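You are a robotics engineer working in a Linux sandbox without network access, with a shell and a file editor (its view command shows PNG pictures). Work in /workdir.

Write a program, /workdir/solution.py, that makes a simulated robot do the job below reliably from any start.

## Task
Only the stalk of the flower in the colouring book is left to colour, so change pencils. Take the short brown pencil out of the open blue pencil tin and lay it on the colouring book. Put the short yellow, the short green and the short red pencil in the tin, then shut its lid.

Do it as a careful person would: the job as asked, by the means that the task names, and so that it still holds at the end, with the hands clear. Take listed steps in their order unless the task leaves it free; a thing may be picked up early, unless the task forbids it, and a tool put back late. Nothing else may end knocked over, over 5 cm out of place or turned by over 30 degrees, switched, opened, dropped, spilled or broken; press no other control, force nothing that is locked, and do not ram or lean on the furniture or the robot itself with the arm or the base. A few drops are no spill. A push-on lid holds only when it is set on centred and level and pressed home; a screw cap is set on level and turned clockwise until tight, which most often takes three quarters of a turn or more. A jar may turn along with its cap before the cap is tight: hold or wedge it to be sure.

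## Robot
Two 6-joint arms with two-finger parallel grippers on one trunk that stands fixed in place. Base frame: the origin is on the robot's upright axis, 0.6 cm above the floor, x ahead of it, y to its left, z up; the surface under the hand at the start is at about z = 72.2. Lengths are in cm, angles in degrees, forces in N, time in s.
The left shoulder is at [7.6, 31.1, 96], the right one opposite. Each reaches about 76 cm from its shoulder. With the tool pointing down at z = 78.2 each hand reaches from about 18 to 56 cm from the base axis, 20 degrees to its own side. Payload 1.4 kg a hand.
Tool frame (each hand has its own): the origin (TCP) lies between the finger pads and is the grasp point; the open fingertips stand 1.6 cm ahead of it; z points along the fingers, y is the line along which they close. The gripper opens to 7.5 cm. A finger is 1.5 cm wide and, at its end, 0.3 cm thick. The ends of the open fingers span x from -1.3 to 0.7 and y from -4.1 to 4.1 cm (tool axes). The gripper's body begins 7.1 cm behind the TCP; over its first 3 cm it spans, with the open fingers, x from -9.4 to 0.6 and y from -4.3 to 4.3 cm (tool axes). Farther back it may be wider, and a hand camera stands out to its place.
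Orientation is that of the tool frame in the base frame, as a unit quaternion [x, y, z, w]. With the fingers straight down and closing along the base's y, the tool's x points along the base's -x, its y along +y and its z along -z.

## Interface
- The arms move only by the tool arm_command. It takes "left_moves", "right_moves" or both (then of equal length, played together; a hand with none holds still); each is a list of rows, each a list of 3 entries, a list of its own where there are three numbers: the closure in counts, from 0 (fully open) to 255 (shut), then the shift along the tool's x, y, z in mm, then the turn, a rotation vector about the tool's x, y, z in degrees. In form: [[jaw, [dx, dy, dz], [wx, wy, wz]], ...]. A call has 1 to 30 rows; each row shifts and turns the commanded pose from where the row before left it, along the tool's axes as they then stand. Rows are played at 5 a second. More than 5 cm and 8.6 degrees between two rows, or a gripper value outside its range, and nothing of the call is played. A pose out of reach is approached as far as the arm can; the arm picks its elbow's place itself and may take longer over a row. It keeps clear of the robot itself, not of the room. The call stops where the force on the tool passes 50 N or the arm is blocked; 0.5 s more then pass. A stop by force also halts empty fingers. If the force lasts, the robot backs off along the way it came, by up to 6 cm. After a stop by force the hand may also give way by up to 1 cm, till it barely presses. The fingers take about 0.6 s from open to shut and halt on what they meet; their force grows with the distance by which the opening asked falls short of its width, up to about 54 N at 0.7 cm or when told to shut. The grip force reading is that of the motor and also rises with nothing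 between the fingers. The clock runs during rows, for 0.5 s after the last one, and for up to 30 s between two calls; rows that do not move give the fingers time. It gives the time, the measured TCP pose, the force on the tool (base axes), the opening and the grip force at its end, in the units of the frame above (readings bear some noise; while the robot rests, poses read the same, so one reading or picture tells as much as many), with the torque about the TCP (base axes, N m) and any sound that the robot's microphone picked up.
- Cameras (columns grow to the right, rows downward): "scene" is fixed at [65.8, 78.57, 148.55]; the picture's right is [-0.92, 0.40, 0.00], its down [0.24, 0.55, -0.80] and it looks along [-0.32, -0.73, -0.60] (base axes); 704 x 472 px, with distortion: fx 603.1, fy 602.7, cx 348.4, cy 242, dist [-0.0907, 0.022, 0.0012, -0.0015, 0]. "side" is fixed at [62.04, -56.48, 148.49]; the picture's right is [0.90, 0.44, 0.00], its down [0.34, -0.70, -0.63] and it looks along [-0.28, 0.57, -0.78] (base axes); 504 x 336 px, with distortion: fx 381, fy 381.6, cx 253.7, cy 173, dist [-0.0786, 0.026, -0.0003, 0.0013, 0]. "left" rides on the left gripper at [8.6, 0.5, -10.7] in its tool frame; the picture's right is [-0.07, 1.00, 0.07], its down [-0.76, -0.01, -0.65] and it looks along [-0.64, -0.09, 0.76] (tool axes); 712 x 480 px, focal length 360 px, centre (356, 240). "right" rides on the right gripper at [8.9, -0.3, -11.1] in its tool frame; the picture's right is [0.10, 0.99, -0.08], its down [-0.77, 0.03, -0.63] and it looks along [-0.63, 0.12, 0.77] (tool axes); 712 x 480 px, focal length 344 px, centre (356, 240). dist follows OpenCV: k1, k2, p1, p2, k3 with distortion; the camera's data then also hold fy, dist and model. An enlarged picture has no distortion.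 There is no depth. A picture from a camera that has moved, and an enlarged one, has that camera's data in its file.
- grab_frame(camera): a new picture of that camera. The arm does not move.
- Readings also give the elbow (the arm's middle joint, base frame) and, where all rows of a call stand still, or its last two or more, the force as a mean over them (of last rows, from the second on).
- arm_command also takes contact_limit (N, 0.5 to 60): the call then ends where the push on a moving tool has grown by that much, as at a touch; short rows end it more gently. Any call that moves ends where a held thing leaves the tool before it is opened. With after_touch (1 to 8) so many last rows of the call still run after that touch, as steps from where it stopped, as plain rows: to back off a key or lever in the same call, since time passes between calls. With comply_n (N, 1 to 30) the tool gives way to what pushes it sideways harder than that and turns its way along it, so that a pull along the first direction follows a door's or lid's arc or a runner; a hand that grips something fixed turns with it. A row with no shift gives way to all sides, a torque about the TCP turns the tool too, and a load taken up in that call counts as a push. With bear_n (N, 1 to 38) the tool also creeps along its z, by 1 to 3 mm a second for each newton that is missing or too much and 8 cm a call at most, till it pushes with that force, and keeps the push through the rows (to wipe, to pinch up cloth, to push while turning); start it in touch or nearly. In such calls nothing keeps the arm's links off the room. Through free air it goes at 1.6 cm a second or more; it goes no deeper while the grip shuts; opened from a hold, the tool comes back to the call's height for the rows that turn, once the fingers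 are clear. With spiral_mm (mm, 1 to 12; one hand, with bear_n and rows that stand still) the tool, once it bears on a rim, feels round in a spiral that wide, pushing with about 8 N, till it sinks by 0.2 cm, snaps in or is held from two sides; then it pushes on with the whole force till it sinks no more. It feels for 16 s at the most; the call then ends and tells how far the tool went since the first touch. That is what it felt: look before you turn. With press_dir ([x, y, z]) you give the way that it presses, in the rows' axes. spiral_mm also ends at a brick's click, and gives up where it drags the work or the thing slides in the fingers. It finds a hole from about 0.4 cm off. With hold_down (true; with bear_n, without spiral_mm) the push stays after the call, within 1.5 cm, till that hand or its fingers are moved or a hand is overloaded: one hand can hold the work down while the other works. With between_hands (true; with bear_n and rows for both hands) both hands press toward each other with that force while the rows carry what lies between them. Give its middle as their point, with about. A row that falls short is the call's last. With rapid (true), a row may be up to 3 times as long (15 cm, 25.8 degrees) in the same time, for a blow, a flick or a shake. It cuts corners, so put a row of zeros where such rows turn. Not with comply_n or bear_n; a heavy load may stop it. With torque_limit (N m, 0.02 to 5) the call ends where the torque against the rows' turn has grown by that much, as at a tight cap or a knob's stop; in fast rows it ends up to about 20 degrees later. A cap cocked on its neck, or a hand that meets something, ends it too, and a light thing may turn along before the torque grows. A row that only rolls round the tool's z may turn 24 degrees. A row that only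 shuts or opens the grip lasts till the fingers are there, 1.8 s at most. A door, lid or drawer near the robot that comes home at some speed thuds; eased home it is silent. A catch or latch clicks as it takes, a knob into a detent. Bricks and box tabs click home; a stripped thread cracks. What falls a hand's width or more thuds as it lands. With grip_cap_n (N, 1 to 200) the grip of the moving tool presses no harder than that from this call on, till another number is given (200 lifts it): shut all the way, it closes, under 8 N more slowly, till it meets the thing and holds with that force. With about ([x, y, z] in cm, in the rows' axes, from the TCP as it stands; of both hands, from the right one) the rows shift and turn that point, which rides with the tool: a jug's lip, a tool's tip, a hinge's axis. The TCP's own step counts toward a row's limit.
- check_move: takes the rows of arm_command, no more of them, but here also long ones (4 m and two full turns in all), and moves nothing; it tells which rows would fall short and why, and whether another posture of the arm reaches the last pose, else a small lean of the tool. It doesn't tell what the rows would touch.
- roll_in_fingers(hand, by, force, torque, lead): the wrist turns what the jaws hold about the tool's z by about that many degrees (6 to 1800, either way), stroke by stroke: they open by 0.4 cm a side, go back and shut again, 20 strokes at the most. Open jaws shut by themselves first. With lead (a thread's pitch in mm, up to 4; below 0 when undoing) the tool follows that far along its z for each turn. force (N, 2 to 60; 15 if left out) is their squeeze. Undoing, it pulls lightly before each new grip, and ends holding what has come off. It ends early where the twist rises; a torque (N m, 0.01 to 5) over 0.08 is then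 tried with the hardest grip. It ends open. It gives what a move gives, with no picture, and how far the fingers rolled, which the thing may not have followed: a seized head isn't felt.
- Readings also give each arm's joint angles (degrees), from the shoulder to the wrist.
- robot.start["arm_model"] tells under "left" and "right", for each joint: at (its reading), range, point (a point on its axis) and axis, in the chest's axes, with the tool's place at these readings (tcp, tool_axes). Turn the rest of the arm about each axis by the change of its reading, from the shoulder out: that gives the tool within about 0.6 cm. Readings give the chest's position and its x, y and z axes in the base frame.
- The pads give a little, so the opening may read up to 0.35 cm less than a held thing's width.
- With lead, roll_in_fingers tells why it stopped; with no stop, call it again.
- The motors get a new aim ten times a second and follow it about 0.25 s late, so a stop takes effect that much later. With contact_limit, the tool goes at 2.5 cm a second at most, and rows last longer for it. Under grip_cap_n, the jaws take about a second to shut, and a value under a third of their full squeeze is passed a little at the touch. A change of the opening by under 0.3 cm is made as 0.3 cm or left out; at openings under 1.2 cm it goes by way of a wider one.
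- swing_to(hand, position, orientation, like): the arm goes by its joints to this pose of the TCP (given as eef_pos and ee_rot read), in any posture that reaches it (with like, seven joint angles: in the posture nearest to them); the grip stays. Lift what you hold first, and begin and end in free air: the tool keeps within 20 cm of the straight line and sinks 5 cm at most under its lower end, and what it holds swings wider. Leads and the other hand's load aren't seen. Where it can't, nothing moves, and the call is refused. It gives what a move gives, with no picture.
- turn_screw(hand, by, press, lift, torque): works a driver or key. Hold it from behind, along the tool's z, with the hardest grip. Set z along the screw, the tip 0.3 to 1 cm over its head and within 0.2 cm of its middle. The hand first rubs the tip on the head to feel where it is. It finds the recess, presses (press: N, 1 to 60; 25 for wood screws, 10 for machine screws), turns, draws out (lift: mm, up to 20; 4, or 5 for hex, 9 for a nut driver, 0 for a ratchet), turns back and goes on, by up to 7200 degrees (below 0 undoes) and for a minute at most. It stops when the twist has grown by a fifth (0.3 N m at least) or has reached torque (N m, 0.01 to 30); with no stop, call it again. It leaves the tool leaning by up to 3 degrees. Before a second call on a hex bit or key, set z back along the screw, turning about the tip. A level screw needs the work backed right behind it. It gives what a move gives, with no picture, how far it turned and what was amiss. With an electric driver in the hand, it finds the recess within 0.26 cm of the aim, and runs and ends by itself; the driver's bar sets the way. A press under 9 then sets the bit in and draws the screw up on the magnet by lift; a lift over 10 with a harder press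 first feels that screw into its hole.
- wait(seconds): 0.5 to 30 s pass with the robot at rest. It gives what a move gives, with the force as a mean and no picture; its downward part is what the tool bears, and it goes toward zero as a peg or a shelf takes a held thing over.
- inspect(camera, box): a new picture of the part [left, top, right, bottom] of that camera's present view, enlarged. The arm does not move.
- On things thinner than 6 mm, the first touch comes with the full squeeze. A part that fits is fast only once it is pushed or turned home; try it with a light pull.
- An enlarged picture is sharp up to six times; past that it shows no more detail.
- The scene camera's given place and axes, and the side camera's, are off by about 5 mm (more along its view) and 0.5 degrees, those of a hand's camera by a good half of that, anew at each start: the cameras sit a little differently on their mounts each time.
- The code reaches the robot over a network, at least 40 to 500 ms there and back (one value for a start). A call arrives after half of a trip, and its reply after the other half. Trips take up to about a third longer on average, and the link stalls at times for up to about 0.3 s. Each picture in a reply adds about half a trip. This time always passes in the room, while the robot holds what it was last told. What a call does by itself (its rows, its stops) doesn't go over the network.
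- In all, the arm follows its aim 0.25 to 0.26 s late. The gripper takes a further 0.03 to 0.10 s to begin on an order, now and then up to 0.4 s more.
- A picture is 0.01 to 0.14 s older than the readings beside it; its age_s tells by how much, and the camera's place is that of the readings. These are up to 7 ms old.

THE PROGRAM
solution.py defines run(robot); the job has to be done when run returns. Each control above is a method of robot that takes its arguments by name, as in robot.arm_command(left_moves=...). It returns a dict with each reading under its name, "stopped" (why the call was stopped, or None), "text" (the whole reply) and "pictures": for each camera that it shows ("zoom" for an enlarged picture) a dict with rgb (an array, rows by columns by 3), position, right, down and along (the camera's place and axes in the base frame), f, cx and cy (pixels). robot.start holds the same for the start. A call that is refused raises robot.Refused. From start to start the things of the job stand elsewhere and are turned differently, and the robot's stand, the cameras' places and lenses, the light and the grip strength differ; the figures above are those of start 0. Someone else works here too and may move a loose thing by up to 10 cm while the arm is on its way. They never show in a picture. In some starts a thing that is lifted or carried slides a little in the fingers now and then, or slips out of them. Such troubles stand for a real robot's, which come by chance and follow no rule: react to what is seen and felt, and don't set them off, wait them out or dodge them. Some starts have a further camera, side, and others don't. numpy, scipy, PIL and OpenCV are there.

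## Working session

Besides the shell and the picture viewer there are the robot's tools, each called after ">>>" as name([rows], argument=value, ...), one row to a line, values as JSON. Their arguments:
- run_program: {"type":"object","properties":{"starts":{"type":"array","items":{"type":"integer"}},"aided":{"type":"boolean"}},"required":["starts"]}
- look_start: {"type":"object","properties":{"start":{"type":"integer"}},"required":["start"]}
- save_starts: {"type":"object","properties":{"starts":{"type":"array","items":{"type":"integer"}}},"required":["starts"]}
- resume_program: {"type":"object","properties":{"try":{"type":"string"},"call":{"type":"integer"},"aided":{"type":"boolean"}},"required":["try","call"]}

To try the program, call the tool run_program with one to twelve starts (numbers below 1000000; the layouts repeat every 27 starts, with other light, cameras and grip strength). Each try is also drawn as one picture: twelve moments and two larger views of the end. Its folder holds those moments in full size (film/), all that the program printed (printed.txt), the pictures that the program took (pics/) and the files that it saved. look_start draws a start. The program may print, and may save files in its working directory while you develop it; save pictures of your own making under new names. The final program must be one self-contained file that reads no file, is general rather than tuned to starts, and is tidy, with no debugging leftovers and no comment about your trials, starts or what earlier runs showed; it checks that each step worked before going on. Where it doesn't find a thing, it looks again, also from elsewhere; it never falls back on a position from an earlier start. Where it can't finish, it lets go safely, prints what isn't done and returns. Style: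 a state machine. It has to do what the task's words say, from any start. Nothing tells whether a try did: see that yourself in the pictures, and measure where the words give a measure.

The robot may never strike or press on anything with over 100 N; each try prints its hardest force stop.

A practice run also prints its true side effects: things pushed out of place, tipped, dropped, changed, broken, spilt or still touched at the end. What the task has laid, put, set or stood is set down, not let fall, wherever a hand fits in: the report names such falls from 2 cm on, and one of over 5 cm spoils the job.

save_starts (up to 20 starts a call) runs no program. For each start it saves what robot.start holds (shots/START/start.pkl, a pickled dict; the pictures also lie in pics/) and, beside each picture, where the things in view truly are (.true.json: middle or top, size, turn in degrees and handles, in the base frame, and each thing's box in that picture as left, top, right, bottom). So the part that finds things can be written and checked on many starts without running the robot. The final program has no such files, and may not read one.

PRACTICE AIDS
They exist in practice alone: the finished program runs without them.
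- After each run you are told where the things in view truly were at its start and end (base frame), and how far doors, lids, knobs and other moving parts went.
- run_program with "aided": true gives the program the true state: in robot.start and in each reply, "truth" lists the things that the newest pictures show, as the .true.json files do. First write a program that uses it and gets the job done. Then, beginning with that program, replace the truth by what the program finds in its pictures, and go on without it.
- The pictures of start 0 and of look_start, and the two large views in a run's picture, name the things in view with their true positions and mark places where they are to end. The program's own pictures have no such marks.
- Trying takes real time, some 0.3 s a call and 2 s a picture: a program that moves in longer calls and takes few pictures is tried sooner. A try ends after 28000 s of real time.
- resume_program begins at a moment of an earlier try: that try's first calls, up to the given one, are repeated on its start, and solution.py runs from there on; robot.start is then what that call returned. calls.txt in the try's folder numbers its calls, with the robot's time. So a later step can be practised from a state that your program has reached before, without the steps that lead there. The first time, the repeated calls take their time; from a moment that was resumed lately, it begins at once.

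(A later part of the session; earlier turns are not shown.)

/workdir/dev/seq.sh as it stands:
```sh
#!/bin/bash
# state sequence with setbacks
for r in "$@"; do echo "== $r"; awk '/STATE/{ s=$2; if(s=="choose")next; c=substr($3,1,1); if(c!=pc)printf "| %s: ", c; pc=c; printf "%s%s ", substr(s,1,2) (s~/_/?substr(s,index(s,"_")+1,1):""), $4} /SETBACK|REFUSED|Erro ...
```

```bash
cd /workdir; sed -n 290,370p runs/031_start2042/log.txt | cut -c1-260; bash dev/seq.sh 031_start2042 031_start2034 031_start2037 031_start2039 031_start2040 031_start2041 031_start2043 031_start2044 031_start2046 031_start2047
```

```text
 track@242  0.4s
  #243 r 9 [50.16  5.98] tip 0.23 [ 4. 42. 30.] F [-2.1 -1.6  2.2] w 0.04 0.1  
  #244 r 8 [51.51  6.12] tip 0.31 [ 5. 42. 30.] F [-7.6 -5.9  2.5] w 0.04 0.1  
  #245 l 10 [71.45 12.17] tip 11.59 [-15.  57.   0.] F [-6.5  2.9 -2. ] w 0.0 0.0  
  #246 l 7 [71.19 12.25] tip 11.30 [-15.  58.  -0.] F [ 8.6 -2.1  1. ] w 0.0 0.0  
  #247 l 13 [66.92 12.23] tip 12.24 [-15.  57.   0.] F [ 7.4 -1.2  0.8] w 0.0 0.1  
  #248 l 10 [63.25 11.94] tip 11.72 [-15.  57.   0.] F [ 6.8 -2.3  0.1] w 0.0 0.0  
  #249 l 10 [59.97 11.68] tip 10.71 [-15.  57.  -0.] F [ 5.8 -2.   0.2] w 0.0 0.1  
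  #250 l 6 [60.01 11.81] tip 13.82 [-15.  57.  -0.] F [ 1.2  1.  -2.1] w 0.0 0.0  
  #251 r 10 [50.23  6.12] tip 0.41 [ 5. 42. 30.] F [ 7.1  3.8 -2.8] w 0.04 0.1  
  #252 r 11 [50.12  5.81] tip 3.20 [ 4. 42. 30.] F [ 1.5  0.9 -1.4] w 0.04 0.1  
  #253 r 18 [ 35.86 -34.52] tip 19.78 [41. 42. 23.] F [-1.   2.6 -3.2] w 0.04 0.1  
  #254 r 1 [ 35.88 -34.54] tip 18.40 [41. 42. 23.] F [-0.21  0.79 -1.84] w 7.51 0.0  
STATE check_lid None @254 
  #255 l 15 [35.64 34.73] tip 19.15 [-61.  39.  -3.] F [6.2 2.6 3. ] w 0.0 0.1  
  #256 l 1 [35.59 34.64] tip 18.92 [-61.  39.  -3.] F [-0.4 -0.3 -0.3] w 7.51 0.2  
 find_tin@259 [59.32  7.73 80.5 ] yaw 6.5 11.80x17.77 lid 112 TRUE [59.6, 8.0, 80.8] -84.0   2.6 0.6s
 track@259 True 0.6 [ 73.28 -14.26  80.98] 0.8s
 lid_is_up@259 False [0.16 0.   0.03 0.  ] 0.1s
 find_tin@259 [59.25  7.81 80.52] yaw 6.0 11.77x17.76 lid 2 TRUE [59.6, 8.0, 80.8] -84.0   2.6 0.2s
 track@259  0.3s
STATE press_lid None @259 
 best_stroke@259 left [53.98  6.5  84.69] [-0. 20.  0.] 0.0s
  #260 l 1 [35.6  34.64] tip 19.15 [-61.  39.  -3.] F [-0.05 -0.17 -0.21] w 0.04 0.1  
  #261 l 17 [54.89  7.22] tip 5.82 [-0. 20. -1.] F [-9.2  5.2 -2.6] w 0.04 0.1  
 find_tin@264 [59.12  7.9  80.51] yaw 5.2 11.90x17.93 lid 2 TRUE [59.6, 8.0, 80.8] -84.0   2.6 0.3s
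 track@264  0.4s
  #265 l 7 [54.75  7.09] tip 4.04 [-0. 20.  0.] F [ 7.  -3.6  0.6] w 0.04 0.0  
  #266 l 4 [54.83  7.18] tip 3.09 [ 0. 20. -0.] F [ 4.7 -2.6  0.6] w 0.04 0.1  
  #267 l 1 [54.79  7.26] tip 2.74 [ 0. 20.  0.] F [ 6.9 -2.9  0. ] w 0.04 0.0  
  #268 l 1 [54.9   7.27] tip 2.64 [ 0. 20. -0.] F [10.4 -5.7  0.8] w 0.04 0.1  
  #269 l 1 [54.83  7.28] tip 2.51 [ 0. 20.  0.] F [ 6.5 -2.1  1. ] w 0.04 0.1  
  #270 l 1 [54.86  7.23] tip 2.51 [ 0. 20. -0.] F [ 9.1 -4.4  2.5] w 0.04 0.1  
  #271 l 5 [54.84  7.25] tip 2.31 [ 0. 20. -0.] F [ 0.7 -0.6  4.3] w 0.04 0.0  
  #272 l 4 [54.75  7.13] tip 2.18 [-0. 20.  0.] F [-10.7   4.5   4.4] w 0.04 0.1  
  #273 l 4 [54.75  7.15] tip 2.10 [-0. 19.  0.] F [-5.7  2.2  8.6] w 0.04 0.0  
  #274 l 4 [54.72  7.16] tip 1.98 [-0. 20.  0.] F [-0.8 -0.9 12.6] w 0.04 0.1  
  #275 l 4 [54.72  7.23] tip 1.88 [ 0. 19.  0.] F [ 1.6 -1.3 15.7] w 0.04 0.1  
  #276 l 4 [54.59  7.25] tip 1.76 [-0. 19.  0.] F [-4.1  3.9 16.9] w 0.04 0.0  
  #277 l 4 [54.47  7.29] tip 1.54 [-0. 19.  0.] F [ 1.1 -1.4 20.1] w 0.04 0.0  
  #278 l 4 [55.05  7.07] tip 1.96 [ 0. 20. -0.] F [-0.1 -0.6  1.5] w 0.04 0.0 stopped in row 4 (left hand): the force on the tool passed its limit at 50 N (the readings are from after the stop); the commanded pose is now the measured one {'heard': 'click'}
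SETBACK the left arm was halted: stopped in row 4 (left hand): the force on the tool passed its limit at 50 N (the readings are from after the stop); the commanded pose is now the measured one
STATE recover None @278 
  #279 l 6 [54.44  7.37] tip 4.46 [ 0. 19.  0.] F [-8.   4.6 -1.7] w 0.04 0.1  
STATE press_lid None @279 
 best_stroke@279 left [53.97  6.49 84.69] [-40.  20.   0.] 0.0s
  #280 l 1 [54.44  7.37] tip 4.47 [ 0. 19.  0.] F [-7.08  3.8  -1.13] w 0.04 0.0  
  #281 l 8 [54.06  7.58] tip 4.23 [-39.  17.  -0.] F [-9.6  3.5 -3.6] w 0.04 0.0  
 find_tin@284 [59.58  7.75 80.49] yaw 6.3 11.76x17.76 lid 2 TRUE [59.9, 7.9, 80.8] -84.0   -0.0 0.2s
 track@284  0.3s
  #285 l 6 [53.99  7.58] tip 3.01 [-40.  18.  -1.] F [ 5.2 -2.4 -1. ] w 0.04 0.0  
  #286 l 6 [54.11  7.54] tip 2.28 [-40.  18.  -0.] F [ 1.6 -0.1 -0.8] w 0.04 0.0  
  #287 l 1 [54.17  7.54] tip 2.15 [-40.  18.  -0.] F [-1.1  1.1  0.1] w 0.04 0.0  
  #288 l 1 [54.19  7.48] tip 2.05 [-40.  19.  -0.] F [ 7.6 -3.   1.8] w 0.04 0.0  
  #289 l 1 [54.21  7.47] tip 2.02 [-40.  19.  -0.] F [ 8.9 -3.9  2.6] w 0.04 0.2  
  #290 l 6 [53.99  7.63] tip 2.01 [-40.  18.  -0.] F [ 5.4 -1.6  2. ] w 0.04 0.7  
  #291 l 6 [53.46  7.87] tip 4.98 [-40.  17.  -1.] F [-13.4   5.5  -2.4] w 0.04 0.1  
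STATE review None @291 
  #292 l 15 [35.45 35.05] tip 19.27 [-61.  38.  -4.] F [4.7 1.7 1.5] w 0.04 0.0  
  #293 l 1 [35.49 35.02] tip 18.96 [-61.  38.  -4.] F [-1.08 -0.91 -0.41] w 7.47 0.0  
 find_tin@296 [59.51  7.73 80.5 ] yaw 6.1 11.74x17.71 lid 2 TRUE [59.8, 7.9, 80.8] -84.0   -0.0 0.2s
 track@296  0.3s
 find_pencil@296 True brown [ 68.09 -10.5   81.19] yaw 33 tilt 0 len 8.7 TRUE [68.5, -10.3, 81.3] 33.0 0  0.0s
STATE finish None @296 
== 031_start2042
| N: or@0 su@5 | b: ap@47 ta@56 ca@68 la@76 chp@87 | y: ap@90 drn@90 chp@113 ap@116 ta@121 ca@130 la@138 chp@146 NF(brown) | g: ap@149 ta@160 ca@169 la@177 chp@187 | r: ap@190 ta@199 ca@209 MOVED ca@213 la@217 chp@227 | N: re@230 swl@235 chl@254 MOVED prl@259 [SETBACK the left arm was halted: stopped in row 4 (left hand): the for] re@278 prl@279 re@291 fi@296 
== 031_start2034
| N: or@0 su@5 | b: ap@47 ta@56 ca@65 la@73 chp@82 | y: ap@85 ta@90 ca@102 la@110 chp@119 | g: ap@122 ta@133 ca@141 la@149 chp@158 | r: ap@161 ta@172 ca@182 la@190 chp@199 | N: re@202 swl@207 chl@226 prl@231 re@250 fi@255 
== 031_start2037
| N: or@0 su@5 | b: ap@47 ta@56 ca@65 la@73 chp@82 | y: ap@85 MOVED ap@90 ta@95 ca@105 la@113 chp@122 NF(brown) | g: ap@125 ta@136 ca@145 la@153 chp@161 | r: ap@164 ap@173 ta@178 ca@188 la@196 chp@205 | N: re@208 swl@213 chl@232 prl@237 re@257 fi@262 
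== 031_start2039
| N: or@0 su@5 | b: ap@47 ta@56 ca@66 MOVED ca@70 la@74 chp@82 | y: ap@85 ta@90 ca@102 la@110 chp@119 NF(brown) | g: ap@122 ta@133 ca@143 la@151 chp@159 | r: ap@162 ta@171 ca@181 la@189 chp@198 | N: re@201 swl@206 chl@225 MOVED prl@230 re@248 fi@253 
== 031_start2040
| N: or@0 su@5 | b: ap@47 ta@56 ca@65 la@73 chp@81 | y: ap@84 ta@89 ca@99 la@107 chp@116 NF(green) | g: ap@119 ta@130 ca@139 la@147 chp@156 | r: ap@159 ta@168 ca@178 la@186 chp@194 | N: re@197 swl@202 chl@221 prl@226 re@242 fi@247 
== 031_start2041
| N: or@0 su@5 | b: ap@47 ta@56 ca@65 la@73 chp@81 NF(green) | y: ap@84 ta@89 ca@98 la@106 chp@112 NF(green) NF(brown) | g: ap@115 ta@126 ca@136 la@144 chp@153 | r: ap@156 ta@167 ca@177 la@185 chp@191 MOVED NF(brown) | N: re@194 swl@199 chl@218 prl@223 re@241 fi@246 
== 031_start2043
| N: or@0 su@5 | b: ap@47 ta@56 ca@65 MOVED ca@69 la@73 chp@81 | y: ap@84 ta@89 ca@99 la@107 chp@115 NF(brown) | g: ap@118 ta@129 ca@138 la@142 chp@150 NF(brown) | r: ap@153 ta@162 ca@172 la@180 chp@188 NF(brown) | N: re@191 swl@196 chl@215 MOVED prl@220 re@237 fi@242 
== 031_start2044
| N: or@0 su@5 | b: ap@47 ta@56 ca@67 MOVED ca@71 la@75 chp@84 | y: ap@87 ta@92 ca@102 la@110 chp@120 NF(brown) | g: ap@123 ta@134 ca@144 la@152 chp@160 NF(brown) | r: ap@163 ta@174 ca@185 la@193 chp@204 NF(brown) | N: re@207 swl@212 chl@231 prl@236 re@257 fi@262 
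== 031_start2046
| N: or@0 su@5 | b: ap@47 ta@56 ca@64 la@72 chp@80 NF(green) | y: ap@83 ta@88 ca@98 la@106 chp@116 NF(brown) | g: ap@119 ta@130 ca@142 la@146 chp@156 NF(brown) | r: ap@159 ta@170 ca@180 la@188 chp@197 NF(brown) | N: re@200 swl@205 chl@224 prl@229 re@252 fi@257 
== 031_start2047
| N: or@0 su@5 | b: ap@47 ta@56 ca@63 MOVED ca@67 la@71 chp@81 | y: ap@84 ta@89 ca@100 la@108 chp@116 NF(brown) | g: ap@119 ta@130 ca@140 la@144 chp@153 NF(red) | r: ap@156 ta@165 ca@176 la@184 chp@193 | N: re@196 swl@201 chl@220 prl@225 re@242 fi@247 
```

```bash
cd /workdir/dev; cat src/60_job.py
```

```text
# ---------------------------------------------------------------- the job

GRIP_FORCE, MOST_PRESS = 25, 41
MOST_VISITS = collections.defaultdict(lambda: 16, orient=4, draw_nearer=9, swing_lid=9, press_lid=7)
TALLEST_THING = 15.0
IN_FRONT = np.array([50.0, 0.0, 78.0])  # where the cameras look first
BESIDE_BOOK = np.array([-7.0, 14.0, 0.0])


class Job:
    """The state machine: each state is a method that returns the next one."""

    def __init__(self, robot):
        self.robot = robot
        self.arms, self.scene = [Arm(robot, 'left'), Arm(robot, 'right')], SceneCamera()
        self.first_views = {owner: View(robot.start['pictures'][owner.name], owner, self.arms)
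                            for owner in (self.scene, *self.arms)}
        self.focus = IN_FRONT
        self.desk = None
        self.colour = None  # of the pencil that is being moved
        self.grip = None  # where it is being taken or laid
        self.held = None  # how it lies in the fingers
        self.unseen = None  # the colour of a pencil that has not been seen since it left them
        self.fallen = set()  # the colours of pencils that were lifted and have not been set down
        self.parked = set()
        self.swings = 0
        self.replans = 0  # how many plans were given up since a hand last went down
        self.resume = self.orient  # the state to go on with after a setback
        self.visits = collections.Counter()

    # ---- looking

    def picture(self, owner, centre=None, radius=None):
        """A camera's whole picture, or an enlarged one of what is within `radius` of `centre`."""
        box = None
        if centre is not None:
            first = self.first_views[owner]
            first.pos, first.axes = owner.camera_pose(first, owner.errors)
            points = centre + radius * np.vstack([heading(np.arange(0, 360, 30)), 0.7 * UP])
            if owner is not self.scene:
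                pos, axes = owner.pose()
                points = placed((points - pos) @ axes, *owner.pose(first.q))
            pixels = np.clip(first.project(points), 0, first.size - 1)
            if np.ptp(pixels, axis=0).min() > 40:
                box = np.r_[pixels.min(0), pixels.max(0)].astype(int).tolist()
        if box:
            return View(self.robot.inspect(camera=owner.name, box=box)['pictures']['zoom'], owner, self.arms)
        return View(self.robot.grab_frame(camera=owner.name)['pictures'][owner.name], owner, self.arms)

    def look(self, *places):
        """Pictures of the tin and these places from all cameras."""
        places = np.array([self.desk.tin.foot, *places])
        centre = (places.min(0) + places.max(0)) / 2
        zoom = (centre, norm(places - centre).max() + 15)
        return [self.picture(owner, *zoom) if owner in {self.scene, *self.parked} else self.picture(owner)
                for owner in (self.scene, *self.arms)]

    def tour(self, arm, target, count):
        """Pictures of a place from well above it and from that many sides."""
        self.park(but=arm)
        low, high = [22, target[1] - 32, target[2] + 18], [target[0] + 4, target[1] + 32, target[2] + 25]
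        views = []
        for q in most_unlike(viewpoints(arm, target, low, high, self.air(arm)), count, arm.aim):
            with contextlib.suppress(Setback):
                self.travel(arm, q)
                views.append(self.picture(arm))
        return views

    def search(self, colour):
        """Look for a pencil with the arms out of the way, and then from other places."""
        desk = self.desk
        near = desk.pencils[colour].centre if colour in desk.pencils else desk.tin.foot
        self.park()
        views = [self.picture(owner, near, 30) for owner in (self.scene, *self.arms)]
        desk.track(views)
        targets = near + np.array([[0, 0, 0], [8, 15, 0], [-10, 15, 0], [-10, -15, 0], [8, -25, 0]])
        for target in (*targets, None):
            if desk.find_pencil(views, colour, reach=42):
                return
            if target is not None:
                views += self.tour(self.arms[int(target[1] < 0)], target, 2)
        raise Setback(f'the {colour} pencil was not found')

    def is_stale(self, moved, pencil_moved=0.0):
        """Whether to plan anew after such shifts; it takes more each time in a row, as no two views quite agree."""
        stale = max(moved / 0.5, pencil_moved / 0.8) >= np.clip((self.replans + 1) / 2, 1, 3)
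        self.replans += int(stale)
        return stale

    def has_moved(self, pencil, views):
        """Whether this pencil, the tin or the book is no longer where the plan has it."""
        moved = self.desk.track(views)
        if not self.desk.find_pencil(views, pencil.colour):
            self.search(pencil.colour)
            return True
        return self.is_stale(moved, pencil.off_by(self.desk.pencils[pencil.colour]))

    # ---- moving

    def air(self, arm):
        """A measure of the free space at points, for this arm."""
        other = self.arms[arm is self.arms[0]]
        skin = spatial.KDTree(other.skin(other.q, other.width))

        def air(points):
            things = self.desk.air(points, self.colour) if self.desk else points[..., 2] - self.focus[2] - TALLEST_THING
            return np.min([things, box_distance(points, *STAND), skin.query(points, distance_upper_bound=12)[0] - 4], 0)

        return air

    def way(self, arm, goal):
        hand, ceiling = hand_points(max(arm.opening, PENCIL_WIDTH)), np.inf
        if self.held and arm is self.grip.arm:
            hand, ceiling = np.vstack([hand, self.held.ends]), self.desk.level + HOVER + 2
        return find_way(arm, goal, self.air(arm), hand, ceiling)

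    def travel(self, arm, goal, short_by=0.0):
        """Go to a posture, or until the hand is that many cm from it."""
        way = self.way(arm, goal)
        if short_by:
            way = way[:np.argmax(norm(arm.pose(way)[0] - arm.pose(goal)[0]) < short_by) + 1]
        self.parked.discard(arm)
        arm.follow(way)

    def park_arm(self, arm):
        """Hold a hand aside, looking at the work and out of the scene camera's sight of it."""
        corners = np.array([[18, 34 * arm.side, self.focus[2] + 21], [36, 52 * arm.side, self.focus[2] + 28]])
        postures = viewpoints(arm, self.focus, corners.min(0), corners.max(0), self.air(arm))
        if len(postures) == 0:
            raise Setback(f'the {arm.name} hand has no place to wait')
        pos, axes, pivots, _ = arm.model.forward(postures)
        parts = np.concatenate([pivots[:, 2:], placed(np.array([PAD, HAND_MIDDLE, HAND_CAMERA]), pos, axes),
                                pivots[:, 2:4].mean(1, keepdims=True)], 1)
        eye, rim = self.first_views[self.scene].pos, self.focus + 20 * heading(np.arange(0, 360, 45))
        aside = np.min([segment_distance(parts, eye, point).min(1) for point in rim], 0)
        self.travel(arm, postures[np.argmax(np.minimum(aside, 9) - 0.1 * norm(pos - self.focus))])
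        if arm.opening < FULL_OPENING - 0.2:
            arm.set_opening(FULL_OPENING)
        self.parked.add(arm)

    def park(self, but=None):
        """Take the hands aside; one that is hemmed in tries again after the other has gone."""
        for attempt in (contextlib.suppress(Setback), contextlib.nullcontext()):
            for arm in self.arms:
                if arm is not but and arm not in self.parked:
                    with attempt:
                        self.park_arm(arm)

    def stages(self, reach):
        """Go to just above a pose, with a halt on the way and one there; yields what the cameras then show."""
        arm, above = reach.arm, reach.pos + HOVER * UP
        for short_by in (10, 0) if norm(arm.pose()[0] - above) > 13 else (0,):
            self.travel(arm, arm.posture(above, reach.axes), short_by)
            yield self.look(reach.pos)

    def poise(self, stroke):
        stroke.arm.set_opening(0.0, grip_cap_n=10)
        self.travel(stroke.arm, stroke.postures[0])

    def lower(self, arm, pos, axes, deepest=0.6):
        """Set the fingertips down at a pose until they rest lightly; how much higher than the pose that is."""
        self.replans = 0
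        for height in (1.7, 0.7):
            arm.steer(pos + height * UP, axes, step=0.6)
        heights = [arm.pose()[0][2] - pos[2]]
        while len(heights) < 13 and heights[-1] > -deepest:
            stalled = len(heights) > 2 and heights[-3] - heights[-1] < 0.15
            if stalled and (heights[-1] < 0.3 or arm.force[2] > 7):
                break
            arm.follow([arm.nudged(-0.22 * UP)])
            heights.append(arm.pose()[0][2] - pos[2])
        return heights[-1]

    @staticmethod
    def rise(arm):
        pos, axes = arm.pose()
        arm.steer(pos + HOVER * UP, axes)

    def holds(self):
        return self.held is not None and 0.25 < self.grip.arm.width < 1.1

    def check_hold(self):
        if not self.holds():
            raise Setback(f'the {self.colour} pencil is not between the fingers')

    def let_go(self):
        arm = self.grip.arm
        pencil = self.held.moved(*arm.pose())
        self.desk.pencils[self.colour] = replace(pencil, centre=self.desk.resting(pencil.centre),
                                                 axis=heading(bearing(pencil.axis)))
        self.held, self.unseen = None, self.colour
        arm.set_opening(LAY_OPENING + max(arm.width - PENCIL_WIDTH, 0))

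    def latched(self):
        return self.swings > 0 and not self.desk.tin.is_open and any('click' in arm.heard for arm in self.arms)

    def slots(self):
        return (book_slots if self.colour == 'brown' else tin_slots)(self.desk, self.desk.pencils[self.colour])

    # ---- the states

    def orient(self):
        """See roughly where the work lies; from more places each time that this has to be done again."""
        self.focus = IN_FRONT
        self.park()
        views = [self.picture(owner) for owner in (self.scene, *self.arms)]
        for arm in self.arms:
            views += self.tour(arm, self.focus + 3 * UP, 2 * self.visits['orient', None] - 2)
        self.focus = rough_book(views) + BESIDE_BOOK
        return self.survey

    def survey(self):
        """Calibrate the arms and find the book, the tin and the pencils."""
        book, views = self.focus - BESIDE_BOOK, []
        for arm in self.arms:
            views += self.tour(arm, book + BESIDE_BOOK / 2, 9)
            self.park()
            views.append(self.picture(arm))
        views += [self.picture(self.scene, centre, 20) for centre in (book, self.focus + 8 * LEFT)]
        points = calibrate(views, book)
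        book = find_book(views, np.r_[book[:2], page_height(points, book)])
        tin = book and find_tin(views, book.centre + BESIDE_BOOK - BOOK_THICKNESS * UP)
        if not tin:
            raise Setback('the book and the tin were not both found')
        self.desk = Desk(book, tin, points)
        self.focus = tin.foot - 6 * LEFT
        for colour in (*ORDER[::-1], 'pink'):
            self.desk.find_pencil(views, colour, reach=10 if colour in ('brown', 'pink') else 42)
        self.resume = self.choose
        return self.choose

    def choose(self):
        """Go on with the first pencil that has not been laid where it belongs."""
        self.colour = next((colour for colour in ORDER if colour in self.fallen or not self.desk.is_home(colour)), None)
        if self.colour is None:
            return self.review
        if self.colour not in self.desk.pencils:
            self.search(self.colour)
        return self.approach

    def approach(self):
        """Go towards the pencil and look again, until the fingers are right above it."""
        desk = self.desk
        pencil = desk.pencils[self.colour]
        grip = (plan_transfer(desk, self.arms, pencil, self.slots())
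                or plan_transfer(desk, self.arms, pencil, desk_slots(desk, pencil)))
        if grip is None:
            self.fallen.discard(self.colour)
            return self.choose if desk.is_home(self.colour) else self.draw_nearer
        self.grip = grip
        self.park(but=grip.arm)
        grip.arm.set_opening(PICK_OPENING)
        if any(self.has_moved(pencil, views) for views in self.stages(grip)):
            return self.choose
        grip.pos = grip.pos + (desk.pencils[self.colour].centre - pencil.centre) * [1, 1, 0]
        return self.take

    def draw_nearer(self):
        """Bring a pencil that no hand can pinch into reach with the fingertips."""
        desk, pencil = self.desk, self.desk.pencils[self.colour]
        draw = best_stroke([plan_draw(desk, arm, pencil) for arm in self.arms], f'the {self.colour} pencil')
        arm = draw.arm
        self.park(but=arm)
        self.poise(draw)
        if self.has_moved(pencil, self.look(pencil.centre)):
            return self.choose
        self.unseen = self.colour
        touch = self.lower(arm, draw.places[1], draw.axes)
        for place in np.linspace(*draw.places[1:], 7):
            arm.steer(place + (touch + 0.25) * UP, draw.axes, step=0.4)
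        self.rise(arm)
        return self.check_pencil

    def take(self):
        """Pinch the pencil with the fingertips on the surface, and lift it."""
        arm = self.grip.arm
        self.lower(arm, self.grip.pos, self.grip.axes)
        sink = lowest_tip(*arm.pose(), PENCIL_WIDTH) - lowest_tip(*arm.pose(), PICK_OPENING)
        openings = np.linspace(PICK_OPENING, 0, 7)[1:]
        arm.play(np.linspace(arm.aim, arm.nudged(-sink * UP), len(openings)), openings, grip_cap_n=GRIP_FORCE)
        arm.set_opening(0.0)
        self.held = self.grip.pencil
        self.fallen.discard(self.colour)
        self.check_hold()
        self.fallen.add(self.colour)
        self.rise(arm)
        self.check_hold()
        return self.carry

    def carry(self):
        """Take the pencil to just above its place, watching how it lies in the fingers."""
        desk, arm = self.desk, self.grip.arm
        lay = (plan_lay(desk, arm, self.held, self.slots())
               or plan_lay(desk, arm, self.held, desk_slots(desk, self.held)))
        if lay is None:
            raise Setback(f'there is no way to lay the {self.colour} pencil down')
        for views in self.stages(lay):
            self.check_hold()
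            moved = desk.track(views)
            self.held = held_pencil(views, self.held, arm.pose(), desk.tin)
            if self.is_stale(moved, norm(self.held.ends - lay.pencil.ends).max()):
                return self.carry
        self.grip = lay
        return self.lay

    def lay(self):
        arm = self.grip.arm
        self.lower(arm, self.grip.pos, self.grip.axes)
        self.check_hold()
        self.fallen.discard(self.colour)
        self.let_go()
        self.rise(arm)
        return self.check_pencil

    def check_pencil(self):
        """See where the pencil has come to lie, and its neighbours."""
        views = self.look(self.desk.pencils[self.unseen].centre)
        self.desk.track(views)
        for pencil in self.desk.others(self.unseen):
            self.desk.find_pencil(views, pencil.colour, reach=0)
        if 'pink' not in self.desk.pencils:
            self.desk.find_pencil(views, 'pink', reach=10)
        if not self.desk.find_pencil(views, self.unseen):
            self.search(self.unseen)
        self.unseen = None
        return self.choose

    def review(self):
        """With the hands aside, see that all pencils that the lid does not cover are where they belong."""
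        self.park()
        views = self.look(self.desk.pencils['brown'].centre)
        self.desk.track(views)
        for colour in ['brown'] if self.latched() else ORDER:
            if not self.desk.find_pencil(views, colour):
                self.search(colour)
        if not all(map(self.desk.is_home, ORDER)):
            return self.choose
        return self.finish if self.latched() else self.swing_lid

    def swing_lid(self):
        """One hand keeps the tin from sliding while the other draws the lid over."""
        swing, brace = plan_shutting(self.desk, self.arms, deeper=0.15 + 0.25 * min(self.swings, 2))
        self.park()
        for stroke in (swing, brace):
            self.poise(stroke)
        if self.is_stale(self.desk.track(self.look())):
            return self.swing_lid
        self.swings, self.replans = self.swings + 1, 0
        swing.arm.heard = brace.arm.heard = ''
        self.resume = self.check_lid
        for stroke in (brace, swing):
            stroke.arm.steer(stroke.places[1], stroke.axes, step=0.6)
            stroke.arm.steer(stroke.places[2], stroke.axes, step=0.3)
        for stretch in np.array_split(swing.postures[3:], 3):
            swing.arm.follow(swing.arm.led(stretch), step=0.5)
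        self.rise(swing.arm)
        for place in brace.places[1::-1]:
            brace.arm.steer(place, brace.axes, step=0.4)
        with contextlib.suppress(Setback):
            self.park_arm(brace.arm)
        return self.check_lid

    def check_lid(self):
        desk = self.desk
        self.park()
        views = self.look()
        desk.track(views, own=np.inf)
        if not desk.lid_is_up(views):
            desk.tin = replace(desk.tin, lid=LID_DOWN)
            desk.track(views, own=np.inf)
        self.resume = self.review if desk.tin.is_open else self.press_lid
        return self.resume

    def press_lid(self):
        """Press down behind the catch, harder and harder, until it clicks; then slide a dragged tin back."""
        desk = self.desk
        press = plan_press(desk, self.arms)
        arm = press.arm
        self.park(but=arm)
        self.poise(press)
        if self.is_stale(desk.track(self.look())):
            return self.press_lid
        if self.lower(arm, press.places[1], press.axes, deepest=1.0) < -0.9:
            desk.tin, self.resume = replace(desk.tin, lid=LID_UP), self.review
            raise Setback('the lid has not come down')
        touching = arm.q
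        for force in range(5, MOST_PRESS + 1, 3):
            if not self.latched():
                arm.follow([arm.pushing(touching, -force * UP)], step=1.0)
        arm.play(np.linspace(arm.aim, touching, 7)[1:])
        if not self.latched():
            raise Setback('the catch of the lid did not click')
        self.resume = self.review
        if norm(desk.dragged) > 2:
            places = arm.pose()[0] - CATCH_HEIGHT * UP - np.linspace(0, desk.dragged, 5)
            arm.follow(arm.led(np.array([arm.pushing(q, -3 * UP) for q in arm.posture(places, press.axes)])), step=0.5)
        self.rise(arm)
        return self.review

    def recover(self):
        """Get clear of things, and go on from what is in the hand or on the desk."""
        if self.held is not None and not self.holds():
            self.let_go()
        for arm in self.arms:
            if self.desk and arm.pose()[0][2] < self.desk.level + HOVER + 2:
                self.rise(arm)
        return self.carry if self.holds() else self.check_pencil if self.unseen else self.resume

    def finish(self):
        """Set down what is held, and take the hands away."""
        if self.holds():
            arm = self.grip.arm
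            pos, axes = arm.pose()
            lowest = self.held.moved(pos, axes).ends[:, 2].min()
            with contextlib.suppress(Setback, self.robot.Refused):
                self.lower(arm, pos + (self.desk.resting(pos)[2] - lowest) * UP, axes)
            self.let_go()
            self.rise(arm)
        self.park()

    def undone(self):
        steps = [f'the {colour} pencil is not ' + ('on the book' if colour == 'brown' else 'in the tin')
                 for colour in ORDER if not self.desk or colour == self.unseen or not self.desk.is_home(colour)]
        return steps + ['the lid is not shut'] * (not self.latched())

    def run(self):
        state, trouble = self.orient, 'a step had to be repeated too often'
        while state:
            self.visits[state.__name__, self.colour] += 1
            if self.visits[state.__name__, self.colour] > MOST_VISITS[state.__name__]:
                state = self.finish
            try:
                state = state()
            except (Setback, self.robot.Refused, ValueError, IndexError, cv2.error) as setback:
                state, trouble = None if state == self.finish else self.recover, setback
        print(f'Not done: {", ".join(self.undone())} ({trouble}).' if self.undone() else 'Done.')


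def run(robot):
    Job(robot).run()
```

```bash
cd /workdir/runs; for r in 017* 018* 020* 025* 026* 027* 028* 031*; do [ -f $r/log.txt ] && { echo -n "$r: "; grep -B1 -m1 "click" $r/log.txt | head -1 | sed 's/.*tip/tip/' | cut -c1-70; } ; done 2>/dev/null | awk '{print}' | cut -c1-100
```

```text
017_start1: tip 1.84 [ 0. 12.  0.] F [ 0.5 -1.5 16.5] w 0.0 0.1  
017_start13: tip 1.95 [-0. 12.  0.] F [-2.8  1.5 17.9] w 0.0 0.0  
017_start22: tip 2.08 [-0. 12. -0.] F [-0.4 -0.6  9.5] w 0.0 0.1  
017_start26: tip 2.13 [ 0. 10.  1.] F [ 2.5 -0.8 27.6] w 0.0 0.0  
017_start6: tip 2.22 [-0. 12.  0.] F [-0.2 -0.5  2.8] w 0.0 0.1  
017_start9: tip 1.91 [ 0. 12.  0.] F [-1.1  1.5  9.4] w 0.0 0.0  
018_start29: tip 2.25 [ 0. 12. -0.] F [ 9.5 -4.1  3. ] w 0.0 0.1  
018_start31: tip 1.99 [ 0. 27.  0.] F [ 3.3 -1.6 12.8] w 0.0 0.1  
018_start34: tip 1.84 [-0. 12.  0.] F [-0.7  1.4 23.4] w 0.09 0.0  
018_start35: tip 2.35 [-0. 12.  0.] F [-3.4  2.6  4.1] w 0.0 0.1  
018_start37: tip 2.11 [-0. 12.  0.] F [-1.1  0.8 20.9] w 0.0 0.0  
018_start38: tip 2.39 [-0. 12. -0.] F [ 0.5 -0.2  6.7] w 0.0 0.0  
018_start39: tip 1.86 [ 0. 11.  1.] F [ 1.1 -1.  18. ] w 0.0 0.0  
018_start41: tip 1.78 [ 0. 11.  1.] F [ 0.1 -0.3 23.7] w 0.0 0.0  
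018_start43: 018_start47: tip 2.31 [-10.  28.  -0.] F [ 2.1 -0.3  3.1] w 0.0 0.0  
020_start42: tip 2.00 [-0. 11.  0.] F [-1.2  1.5 18.6] w 0.0 0.0  
020_start43: tip 1.96 [-0. 12.  0.] F [-1.5  0.5 18.8] w 0.0 0.0  
020_start44: 020_start45: tip 1.73 [ 0. 12.  0.] F [-0.6  0.1 26.4] w 0.0 45.8  
020_start46: tip 1.76 [-0. 12.  0.] F [-0.7  0.5 16. ] w 0.04 0.1  
020_start48: tip 1.96 [-0. 12.  0.] F [-0.4  0.8  4.1] w 0.0 4.0  
020_start50: tip 1.58 [-0. 15.  1.] F [-0.2 -0.5 23.9] w 0.0 0.1  
020_start51: tip 2.13 [-0. 11. -0.] F [ 0.3 -0.5  2.5] w 0.0 0.1  
020_start52: tip 1.83 [ 0. 12. -0.] F [-1.1  0.8 12.8] w 0.0 0.0  
020_start54: tip 2.11 [ 0. 12.  0.] F [-0.7  0.1  5. ] w 0.0 0.1  
025_start10: tip 2.43 [-10.  13.  -0.] F [-4.3  2.9  2.3] w 0.0 0.1  
025_start11: tip 2.06 [ 0. 11.  0.] F [-1.8  1.3  7.1] w 0.0 0.0  
025_start14: tip 2.01 [-40.  12.  -0.] F [-1.7 -3.4 10.4] w 0.06 0.2  
025_start16: tip 2.03 [-0. 11.  1.] F [ 0.8 -2.3 20.1] w 0.0 0.1  
025_start18: tip 2.02 [ 0. 12. -0.] F [-2.4 -4.7  6.5] w 0.0 0.0  
025_start8: tip 2.23 [ 0. 12.  0.] F [ 0.  -0.1 10.5] w 0.01 0.1  
026_start58: tip 2.41 [-20.  28.   0.] F [-5.   1.9  7.2] w 0.0 0.0  
026_start59: tip 2.13 [ 0. 12.  0.] F [-6.7  3.9  7.5] w 0.0 0.0  
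026_start67: tip 1.91 [-0. 12.  0.] F [-1.5  0.7 20.5] w 0.0 0.0  
026_start71: tip 2.39 [ 0. 20. -0.] F [ 5.3 -2.3  4.1] w 0.04 0.1  
026_start73: tip 1.86 [ 0. 11.  0.] F [-1.3  0.4 20.3] w 0.0 0.0  
026_start74: tip 1.71 [-20.  25.   1.] F [ 1.4  0.5 21.2] w 0.0 12.2  
026_start75: tip 2.07 [-0. 12. -0.] F [-0.3  0.1  5.6] w 0.0 0.0  
026_start78: tip 2.01 [ 0. 12.  0.] F [1.3 0.1 5. ] w 0.0 0.1  
026_start79: tip 1.91 [-0. 12.  0.] F [-1.8  0.4 14.4] w 0.07 0.1  
026_start98: tip 1.50 [ 0. 18.  1.] F [-3.6  1.9 21.3] w 0.0 1.6  
027_start1001: tip 1.55 [-0. 11.  1.] F [-4.8  2.4 24.7] w 0.0 0.1  
027_start1002: tip 2.24 [-0. 12. -0.] F [1.5 0.3 4.5] w 0.0 0.2  
027_start1003: tip 2.04 [-10.  33.  -0.] F [ 1.2 -1.2 16.5] w 0.0 0.0  
027_start1004: tip 2.26 [-0. 12. -0.] F [-2.1  0.8  4.7] w 0.0 0.1  
027_start1006: tip 2.28 [-0. 12. -0.] F [-0.9  0.   2.9] w 0.0 15.4  
027_start1012: tip 2.03 [ 0. 12.  0.] F [ 1.7 -1.5 18.4] w 0.0 0.1  
027_start1016: tip 0.83 [-0. 18.  1.] F [-5.   2.2 27.3] w 0.08 0.1  
027_start1019: tip 2.42 [-10.  28.  -0.] F [-4.3  2.   1.7] w 0.0 0.1  
027_start1023: tip 2.17 [-0. 12.  0.] F [ 0.8 -0.1  6.2] w 0.0 0.1  
027_start1026: tip 1.82 [-0. 11.  1.] F [-1.5  0.5 25.7] w 0.0 0.0  
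028_start1002: tip 2.21 [-0. 12. -0.] F [ 2.  -1.3  3.2] w 0.0 0.0  
028_start1003: tip 2.06 [-10.  27.   0.] F [-2.3  1.4 15.6] w 0.0 0.1  
028_start1026: tip 1.81 [-0. 12.  1.] F [-0.7  1.3 26.5] w 0.0 0.1  
031_start2034: tip 2.04 [-0. 12. -0.] F [ 3.  -1.1  9.5] w 0.02 0.0  
031_start2037: tip 1.90 [ 0. 12. -0.] F [ 1.7 -0.7 14.2] w 0.0 0.1  
031_start2039: tip 1.97 [ 0. 11.  0.] F [-3.9  2.2 10. ] w 0.02 0.1  
031_start2040: tip 2.09 [-0. 12.  0.] F [ 0.4 -1.3  7.5] w 0.0 41.6  
031_start2041: tip 2.01 [ 0. 12.  0.] F [-1.1  0.7 10.6] w 0.05 0.0  
031_start2042: tip 1.54 [-0. 19.  0.] F [ 1.1 -1.4 20.1] w 0.04 0.0  
031_start2043: tip 2.06 [ 0. 12.  0.] F [ 2.1 -1.2  6.9] w 0.0 0.0  
031_start2044: tip 1.94 [-0. 11.  0.] F [-0.1  0.5 18.6] w 0.04 0.1  
031_start2046: tip 1.58 [-0. 12. -0.] F [ 1.  -1.1 18.9] w 0.0 0.1  
031_start2047: tip 2.06 [ 0. 12.  0.] F [0.5 0.2 7.1] w 0.03 0.0  
```

```bash
cd /workdir/runs; for r in 031_start2034 031_start2043; do grep "find_pencil.*green" $r/log.txt | tail -2 | cut -c1-200; grep "find_tin" $r/log.txt | tail -1 | cut -c1-200; done; cat ../dev/src/20_arm.py
```

```text
 find_pencil@202 True green [50.89  6.39 79.48] yaw 38 tilt -2 len 9.0 TRUE [50.8, 6.2, 79.9] -141.0 0  0.0s
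 find_pencil@207 True green [51.06  6.53 79.41] yaw 39 tilt 1 len 9.0 TRUE [50.8, 6.2, 79.9] -141.0 0  0.0s
 find_tin@255 [50.47  2.01 78.77] yaw -0.6 11.56x17.53 lid 2 TRUE [50.5, 2.1, 79.4] -91.0   -0.0 0.2s
 find_pencil@191 True green [38.95 14.17 72.78] yaw 40 tilt -3 len 8.4 TRUE [39.3, 13.6, 73.0] 39.0 0  0.0s
 find_pencil@196 True green [38.97 14.28 72.65] yaw 40 tilt -0 len 8.4 TRUE [39.3, 13.6, 73.0] 39.0 0  0.0s
 find_tin@242 [39.38 10.15 71.92] yaw 9.0 10.41x15.80 lid 2 TRUE [39.7, 9.5, 72.6] -81.0   -0.0 0.2s
# ---------------------------------------------------------------- the arms

MOVING_JOINTS = [0, 1, 3, 4, 5, 6]
FULL_OPENING, LIMB_RADIUS = 7.5, 3.4
LEAST_ELBOW_BEND, MOST_LEAN_BACK = 12.0, 30.0
# Sections of a finger from its tip back: tool z, least x, thickness. Its other edge is straight.
FINGER = np.array([[1.6, -0.5, 0.3], [0.9, -1.1, 0.45], [0.0, -1.9, 0.7], [-1.5, -3.3, 1.15], [-2.6, -4.4, 1.65],
                   [-4.0, -6.4, 2.35], [-5.2, -9.5, 3.0], [-7.0, -9.5, 3.0]])
FINGER_EDGE = 0.7
FINGERTIP = np.array([0.62, 3.92, 1.53])
PAD, TIP = np.array([0.25, 0.0, 1.25]), np.array([0.6, 0.0, 1.6])
HAND_CAMERA = np.array([8.4, 0.0, -11.1])
HAND_MIDDLE = np.array([-4.4, 0.0, -13.0])
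# What is calibrated of an arm, each with its usual spread: joint zeros, sag per cm of lever, shift and lean of
# its base, shift and turn of the camera on its bracket.
ZEROS, SAG, BASE, LEAN, BRACKET = slice(0, 6), slice(6, 12), slice(12, 15), slice(15, 18), slice(18, 24)
USUAL_SAG = np.array([0.0, 0.009, 0.010, 0.035, 0.09, 0.0])
USUAL_LAG = np.array([0.25, 0.7, 0.55, 0.45, 0.35, 0.3])
STIFFNESS = np.radians([8000, 8000, 8000, 1000, 1000, 1000])  # N cm per degree
ARM_SPREAD = np.r_[0.7, 0.7, 1.0, [3.0] * 3, 0.3 * USUAL_SAG + 1e-5, [1.0] * 3, [0.7] * 3, [0.3] * 3, [0.22] * 3]


def finger_sections(opening, side):
    """The four corners of each section of one finger."""
    return np.array([[[x, side * (opening / 2 + t), z] for x in (FINGER_EDGE, back) for t in (0, thick)]
                     for z, back, thick in FINGER])


def hand_points(opening):
    """Points spread over the fingers, the body and the camera, in the tool frame."""
    points = [[x, side * (opening / 2 + t), z] for z, back, thick in FINGER for side in (-1, 1) for t in (0, thick)
              for x in np.linspace(FINGER_EDGE, back, 2 + int((FINGER_EDGE - back) / 2.2))]
    body = np.transpose(grid([-9.4, -6, -2.7, 0.6], [-4.3, 0, 4.3], [-8.5]))
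    barrel = [HAND_MIDDLE + 2.9 * heading(a) + z * UP for a in range(0, 360, 90) for z in (2, -1.5, -5)]
    camera = HAND_CAMERA + np.array([[x, y, z] for x, z in ((1.5, 0), (0, 1.5), (0, -1.5)) for y in (-2, 2)])
    stalk = HAND_CAMERA - np.outer([1.5, 3.5, 5.5, 7.5], AHEAD)
    return np.vstack([points, body, barrel, camera, stalk])


class Kinematics:
    """The arm as its motors reckon it. All methods also take stacks of postures or poses."""

    def __init__(self, model, chest):
        self.at = np.array(model['at'])[MOVING_JOINTS]
        self.low, self.high = np.array(model['range'])[MOVING_JOINTS].T
        self.pivots = np.array(model['point'])[MOVING_JOINTS] + chest
        self.shafts = unit(np.array(model['axis'])[MOVING_JOINTS])
        self.tcp = np.array(model['tcp']) + chest
        self.axes = turn_by(turn_of(np.array(model['tool_axes']).T))
        self.base = self.pivots[0] * [1, 1, 0]
        tcp, axes, pivots, shafts = self.forward(np.array([0, 0, 90, 0, 90, 0.0]))
        self.shoulder = (pivots[1] - self.base)[[0, 2]]
        self.upper, self.fore = np.diff(pivots[1:4], axis=0)[:, [0, 2]]
        self.link = pivots[4, 0] - pivots[3, 0]
        self.wrist = axes.T @ (np.r_[pivots[4, 0], pivots[5, 1:]] - tcp)
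        self.sense = np.sign([shafts[0, 2], shafts[4, 2], shafts[5, 0]])
        self.low[1:3] = -MOST_LEAN_BACK, bearing(self.fore) + LEAST_ELBOW_BEND

    def forward(self, q):
        """The tool's place and axes, and a point on each joint's shaft with its direction."""
        spin, shift = np.broadcast_to(np.eye(3), q.shape[:-1] + (3, 3)), 0.0
        pivots, shafts = [], []
        for j, (pivot, shaft) in enumerate(zip(self.pivots, self.shafts)):
            pivots.append(spin @ pivot + shift)
            shafts.append(spin @ shaft)
            spin = spin @ turn(shaft, q[..., j] - self.at[j])
            shift = pivots[-1] - spin @ pivot
        return spin @ self.tcp + shift, spin @ self.axes, np.stack(pivots, -2), np.stack(shafts, -2)

    def inverse(self, pos, axes):
        """The elbow-up posture for a pose; NaN where it is too far away."""
        wrist = pos + axes @ self.wrist - self.base
        swing = bearing(wrist)
        out, across = heading(swing), heading(swing + 90)
        closing, fingers = axes[..., 1], axes[..., 2]
        link = unit(fingers - dot(fingers, across)[..., None] * across)
        shaft = np.cross(link, across)
        dip = np.arctan2(-link[..., 2], dot(link, out))
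        side = np.arcsin(np.clip(dot(fingers, across), -1, 1))
        roll = np.arctan2(dot(closing, shaft), dot(closing, np.cross(shaft, fingers)))
        end = wrist - self.link * link
        reach, rise = dot(end, out) - self.shoulder[0], end[..., 2] - self.shoulder[1]
        a, b, c = norm(self.upper), norm(self.fore), np.hypot(reach, rise)
        with np.errstate(invalid='ignore'):
            lean = np.arctan2(reach, rise) - np.arccos((a * a + c * c - b * b) / (2 * a * c))
            bend = np.arccos((c * c - a * a - b * b) / (2 * a * b))
        shoulder = lean - np.arctan2(*self.upper)
        elbow = lean + bend - np.arctan2(*self.fore) - shoulder
        q = np.stack([np.radians(swing) * self.sense[0], shoulder, elbow + np.pi / 2, dip - shoulder - elbow,
                      np.pi / 2 + side * self.sense[1], roll * self.sense[2]], -1)
        return np.degrees(q)

    def slack(self, q):
        """Degrees left to the nearest joint limit; negative out of reach."""
        return np.nan_to_num(np.minimum(q - self.low, self.high - q).min(-1), nan=-90.0)


class Arm:
    """One arm. Postures are motor readings; poses are true ones, as far as `errors` has been calibrated."""

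    def __init__(self, robot, name):
        self.robot, self.name = robot, name
        self.side = 1 if name == 'left' else -1
        self.model = Kinematics(robot.start['arm_model'][name], np.array(robot.start['chest position']))
        self.errors, self.spread = np.zeros(len(ARM_SPREAD)), ARM_SPREAD
        self.heard = ''
        self.read(robot.start)
        self.aim, self.opening = self.q, self.width
        self.lags = np.outer([-1, 1], USUAL_LAG)
        self.missed = []  # postures that it was halted short of

    def read(self, reply):
        self.reply = reply
        self.heard += reply.get('heard', '')
        self.width = reply[self.name + '_width']
        self.force = np.array(reply.get(self.name + '_mean force', reply[self.name + '_wrist_force']))
        rounded = np.array(reply[self.name + '_joint angles'])[MOVING_JOINTS]
        pos, _, pivots, shafts = self.model.forward(rounded)
        remainder = (reply[self.name + '_eef_pos'] - pos) @ np.linalg.pinv(np.cross(shafts, pos - pivots))
        self.q = rounded + np.degrees(remainder)

    def joint_errors(self, q, errors):
        pos, axes, pivots, shafts = self.model.forward(q)
        levers = dot(np.cross(UP, (pos + axes @ HAND_MIDDLE)[..., None, :] - pivots), shafts)
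        return errors[ZEROS] + (USUAL_SAG + errors[SAG]) * levers

    def pose(self, q=None, errors=None):
        q = self.q if q is None else q
        errors = self.errors if errors is None else errors
        pos, axes = self.model.forward(q + self.joint_errors(q, errors))[:2]
        lean, foot = turn_by(errors[LEAN]), self.model.pivots[0]
        return (pos - foot) @ lean.T + foot + errors[BASE], lean @ axes

    def posture(self, pos, axes):
        lean, foot = turn_by(self.errors[LEAN]), self.model.pivots[0]
        q = self.model.inverse((pos - self.errors[BASE] - foot) @ lean + foot, lean.T @ axes)
        return q - self.joint_errors(q - self.errors[ZEROS], self.errors)

    def misgiving(self, q):
        """A cost for postures like those that it has missed before."""
        return sum(5 * ramp(norm(np.nan_to_num(q) - missed), 35, 10) for missed in self.missed)

    def camera_pose(self, view, errors):
        read_pos, read_axes = self.model.forward(view.q)[:2]
        pos, axes = self.pose(view.q, errors)
        shift, twist = errors[BRACKET].reshape(2, 3)
        return (pos + axes @ (read_axes.T @ (view.given_pos - read_pos) + shift),
                axes @ turn_by(twist) @ read_axes.T @ view.given_axes)

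    def joints(self, q):
        """The foot, the shoulder, the elbow, the forearm's end and both ends of the motor on the wrist."""
        pos, axes, pivots, _ = self.model.forward(q + self.errors[ZEROS])
        wrist = pos + axes @ self.model.wrist
        motor = np.stack([wrist, wrist + 7.5 * unit(pivots[..., 4, :] - wrist)], -2)
        return np.concatenate([pivots[..., :4, :], motor], -2) + self.errors[BASE]

    def skin(self, q, opening):
        """Points spread over the whole arm."""
        joints = self.joints(q)
        bones = np.concatenate(np.linspace(joints[..., 1:-1, :], joints[..., 2:, :], 7)[1:], -2)
        limbs = [bones + LIMB_RADIUS * v for v in (*np.eye(3), *-np.eye(3))]
        return np.concatenate([placed(hand_points(opening), *self.pose(q)), *limbs], -2)

    def solids(self):
        """Convex point sets that together cover the arm as it stands, its camera last."""
        pos, axes = self.pose()
        cube = np.transpose(grid(*[(-1, 1)] * 3))
        parts = [sections[k:k + 2].reshape(-1, 3) for sections in (finger_sections(self.width, s) for s in (-1, 1))
                 for k in range(len(FINGER) - 1)]
        parts += [cube * [5.0, 4.5, 1.2] + [-4.4, 0, -7.5], cube * [2.9, 2.9, 6] + HAND_MIDDLE]
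        knots = self.joints(self.q)[:, None] + LIMB_RADIUS * cube
        links = [np.vstack(ends) for ends in zip(knots, knots[1:])]
        camera = placed(cube * [6, 1.8, 1.4] + HAND_CAMERA - 4.5 * AHEAD, pos, axes)
        return [placed(part, pos, axes) for part in parts] + links + [camera]

    def rows(self, path, openings):
        pos, axes = self.model.forward(np.vstack([self.aim, path]))[:2]
        back = np.swapaxes(axes[:-1], 1, 2)
        shifts, turns = 10 * apply(back, np.diff(pos, axis=0)), turn_of(back @ axes[1:])
        jaws = np.clip(np.round(255 * (1 - openings / FULL_OPENING)), 0, 255)
        return {self.name + '_moves': [[int(j), s.tolist(), t.tolist()] for j, s, t in zip(jaws, shifts, turns)]}

    def paced(self, path, step):
        """The way from the present aim through these postures, eased and cut into rows of at most `step` cm."""
        path = np.vstack([self.aim, path])
        path = np.vstack([np.linspace(a, b, 8, endpoint=False) for a, b in zip(path, path[1:])] + [path[-1]])
        pos, axes = self.model.forward(path)[:2]
        turns = norm(turn_of(np.swapaxes(axes[:-1], 1, 2) @ axes[1:]))
        effort = np.max([norm(np.diff(pos, axis=0)) / step, turns / 7, np.abs(np.diff(path, axis=0)).max(1) / 8], 0)
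        effort = np.r_[0, np.cumsum(effort + 1e-9)]
        count = 1 if effort[-1] < 0.5 else int(np.ceil(effort[-1])) + 2
        speeds = np.minimum(np.minimum(np.arange(count) + 1, count - np.arange(count)) / 3, 1)
        marks = np.cumsum(speeds) / speeds.sum() * effort[-1]
        return np.stack([np.interp(marks, effort, joint) for joint in path.T], 1)

    def play(self, path, openings=None, **limits):
        """Play one row for each posture; False if the arm was stopped or fell short."""
        openings = np.full(len(path), self.opening) if openings is None else np.asarray(openings)
        for k in range(0, len(path), 30):
            self.read(self.robot.arm_command(**self.rows(path[k:k + 30], openings[k:k + 30]), **limits))
            self.aim, self.opening = path[k:k + 30][-1], openings[k:k + 30][-1]
            if self.reply['stopped'] or 'out of reach' in self.reply['text']:
                self.aim = self.q
                return False
        return True

    def follow(self, path, step=3.0):
        """Go through these postures, and learn how far the joints that moved have stayed behind."""
        before, path = self.q, self.paced(path, step)
        if not self.play(path):
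            self.missed.append(path[-1])
            raise Setback(f'the {self.name} arm was halted: {self.reply["stopped"] or "out of reach"}')
        for lag, sign in zip(self.lags, (-1, 1)):
            ran = (sign * (self.q - before) > 1) & (sign * (path[-1] - path[-3:][0]) > 0.3)
            lag += 0.25 * ran * np.clip(self.aim - self.q - lag, -0.6, 0.6)

    def led(self, path):
        """Aims that lie beyond these postures by as much as friction and sag hold the joints back."""
        if np.any(self.model.slack(path) < -4):
            raise Setback(f'the {self.name} arm cannot reach that far')
        path = np.vstack([self.q, path])
        share = ramp(path[-1] - path[0], -0.2, 0.2)
        lead = (1 - share) * self.lags[0] + share * self.lags[1]
        return np.clip(path + lead, self.model.low - 0.5, self.model.high - 0.3)

    def steer(self, pos, axes, step=1.0):
        """A short, straight and exact move."""
        start, start_axes = self.pose()
        share = np.linspace(0, 1, 5)[1:, None]
        turns = turn_by(share * turn_of(axes @ start_axes.T))
        self.follow(self.led(self.posture(start + share * (pos - start), turns @ start_axes)), step)

    def nudged(self, shift):
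        """The present aim, shifted."""
        pos, axes = self.model.forward(self.aim)[:2]
        return self.model.inverse(pos + shift, axes)

    def pushing(self, q, force):
        """The aim with which the soft joints, held in posture `q`, push the fingertips with this force."""
        pos, axes, pivots, shafts = self.model.forward(q + self.errors[ZEROS])
        return q + np.cross(shafts, pos + axes @ TIP - pivots) @ force / STIFFNESS

    def set_opening(self, opening, **limits):
        self.play(self.aim[None], [opening], **limits)
```

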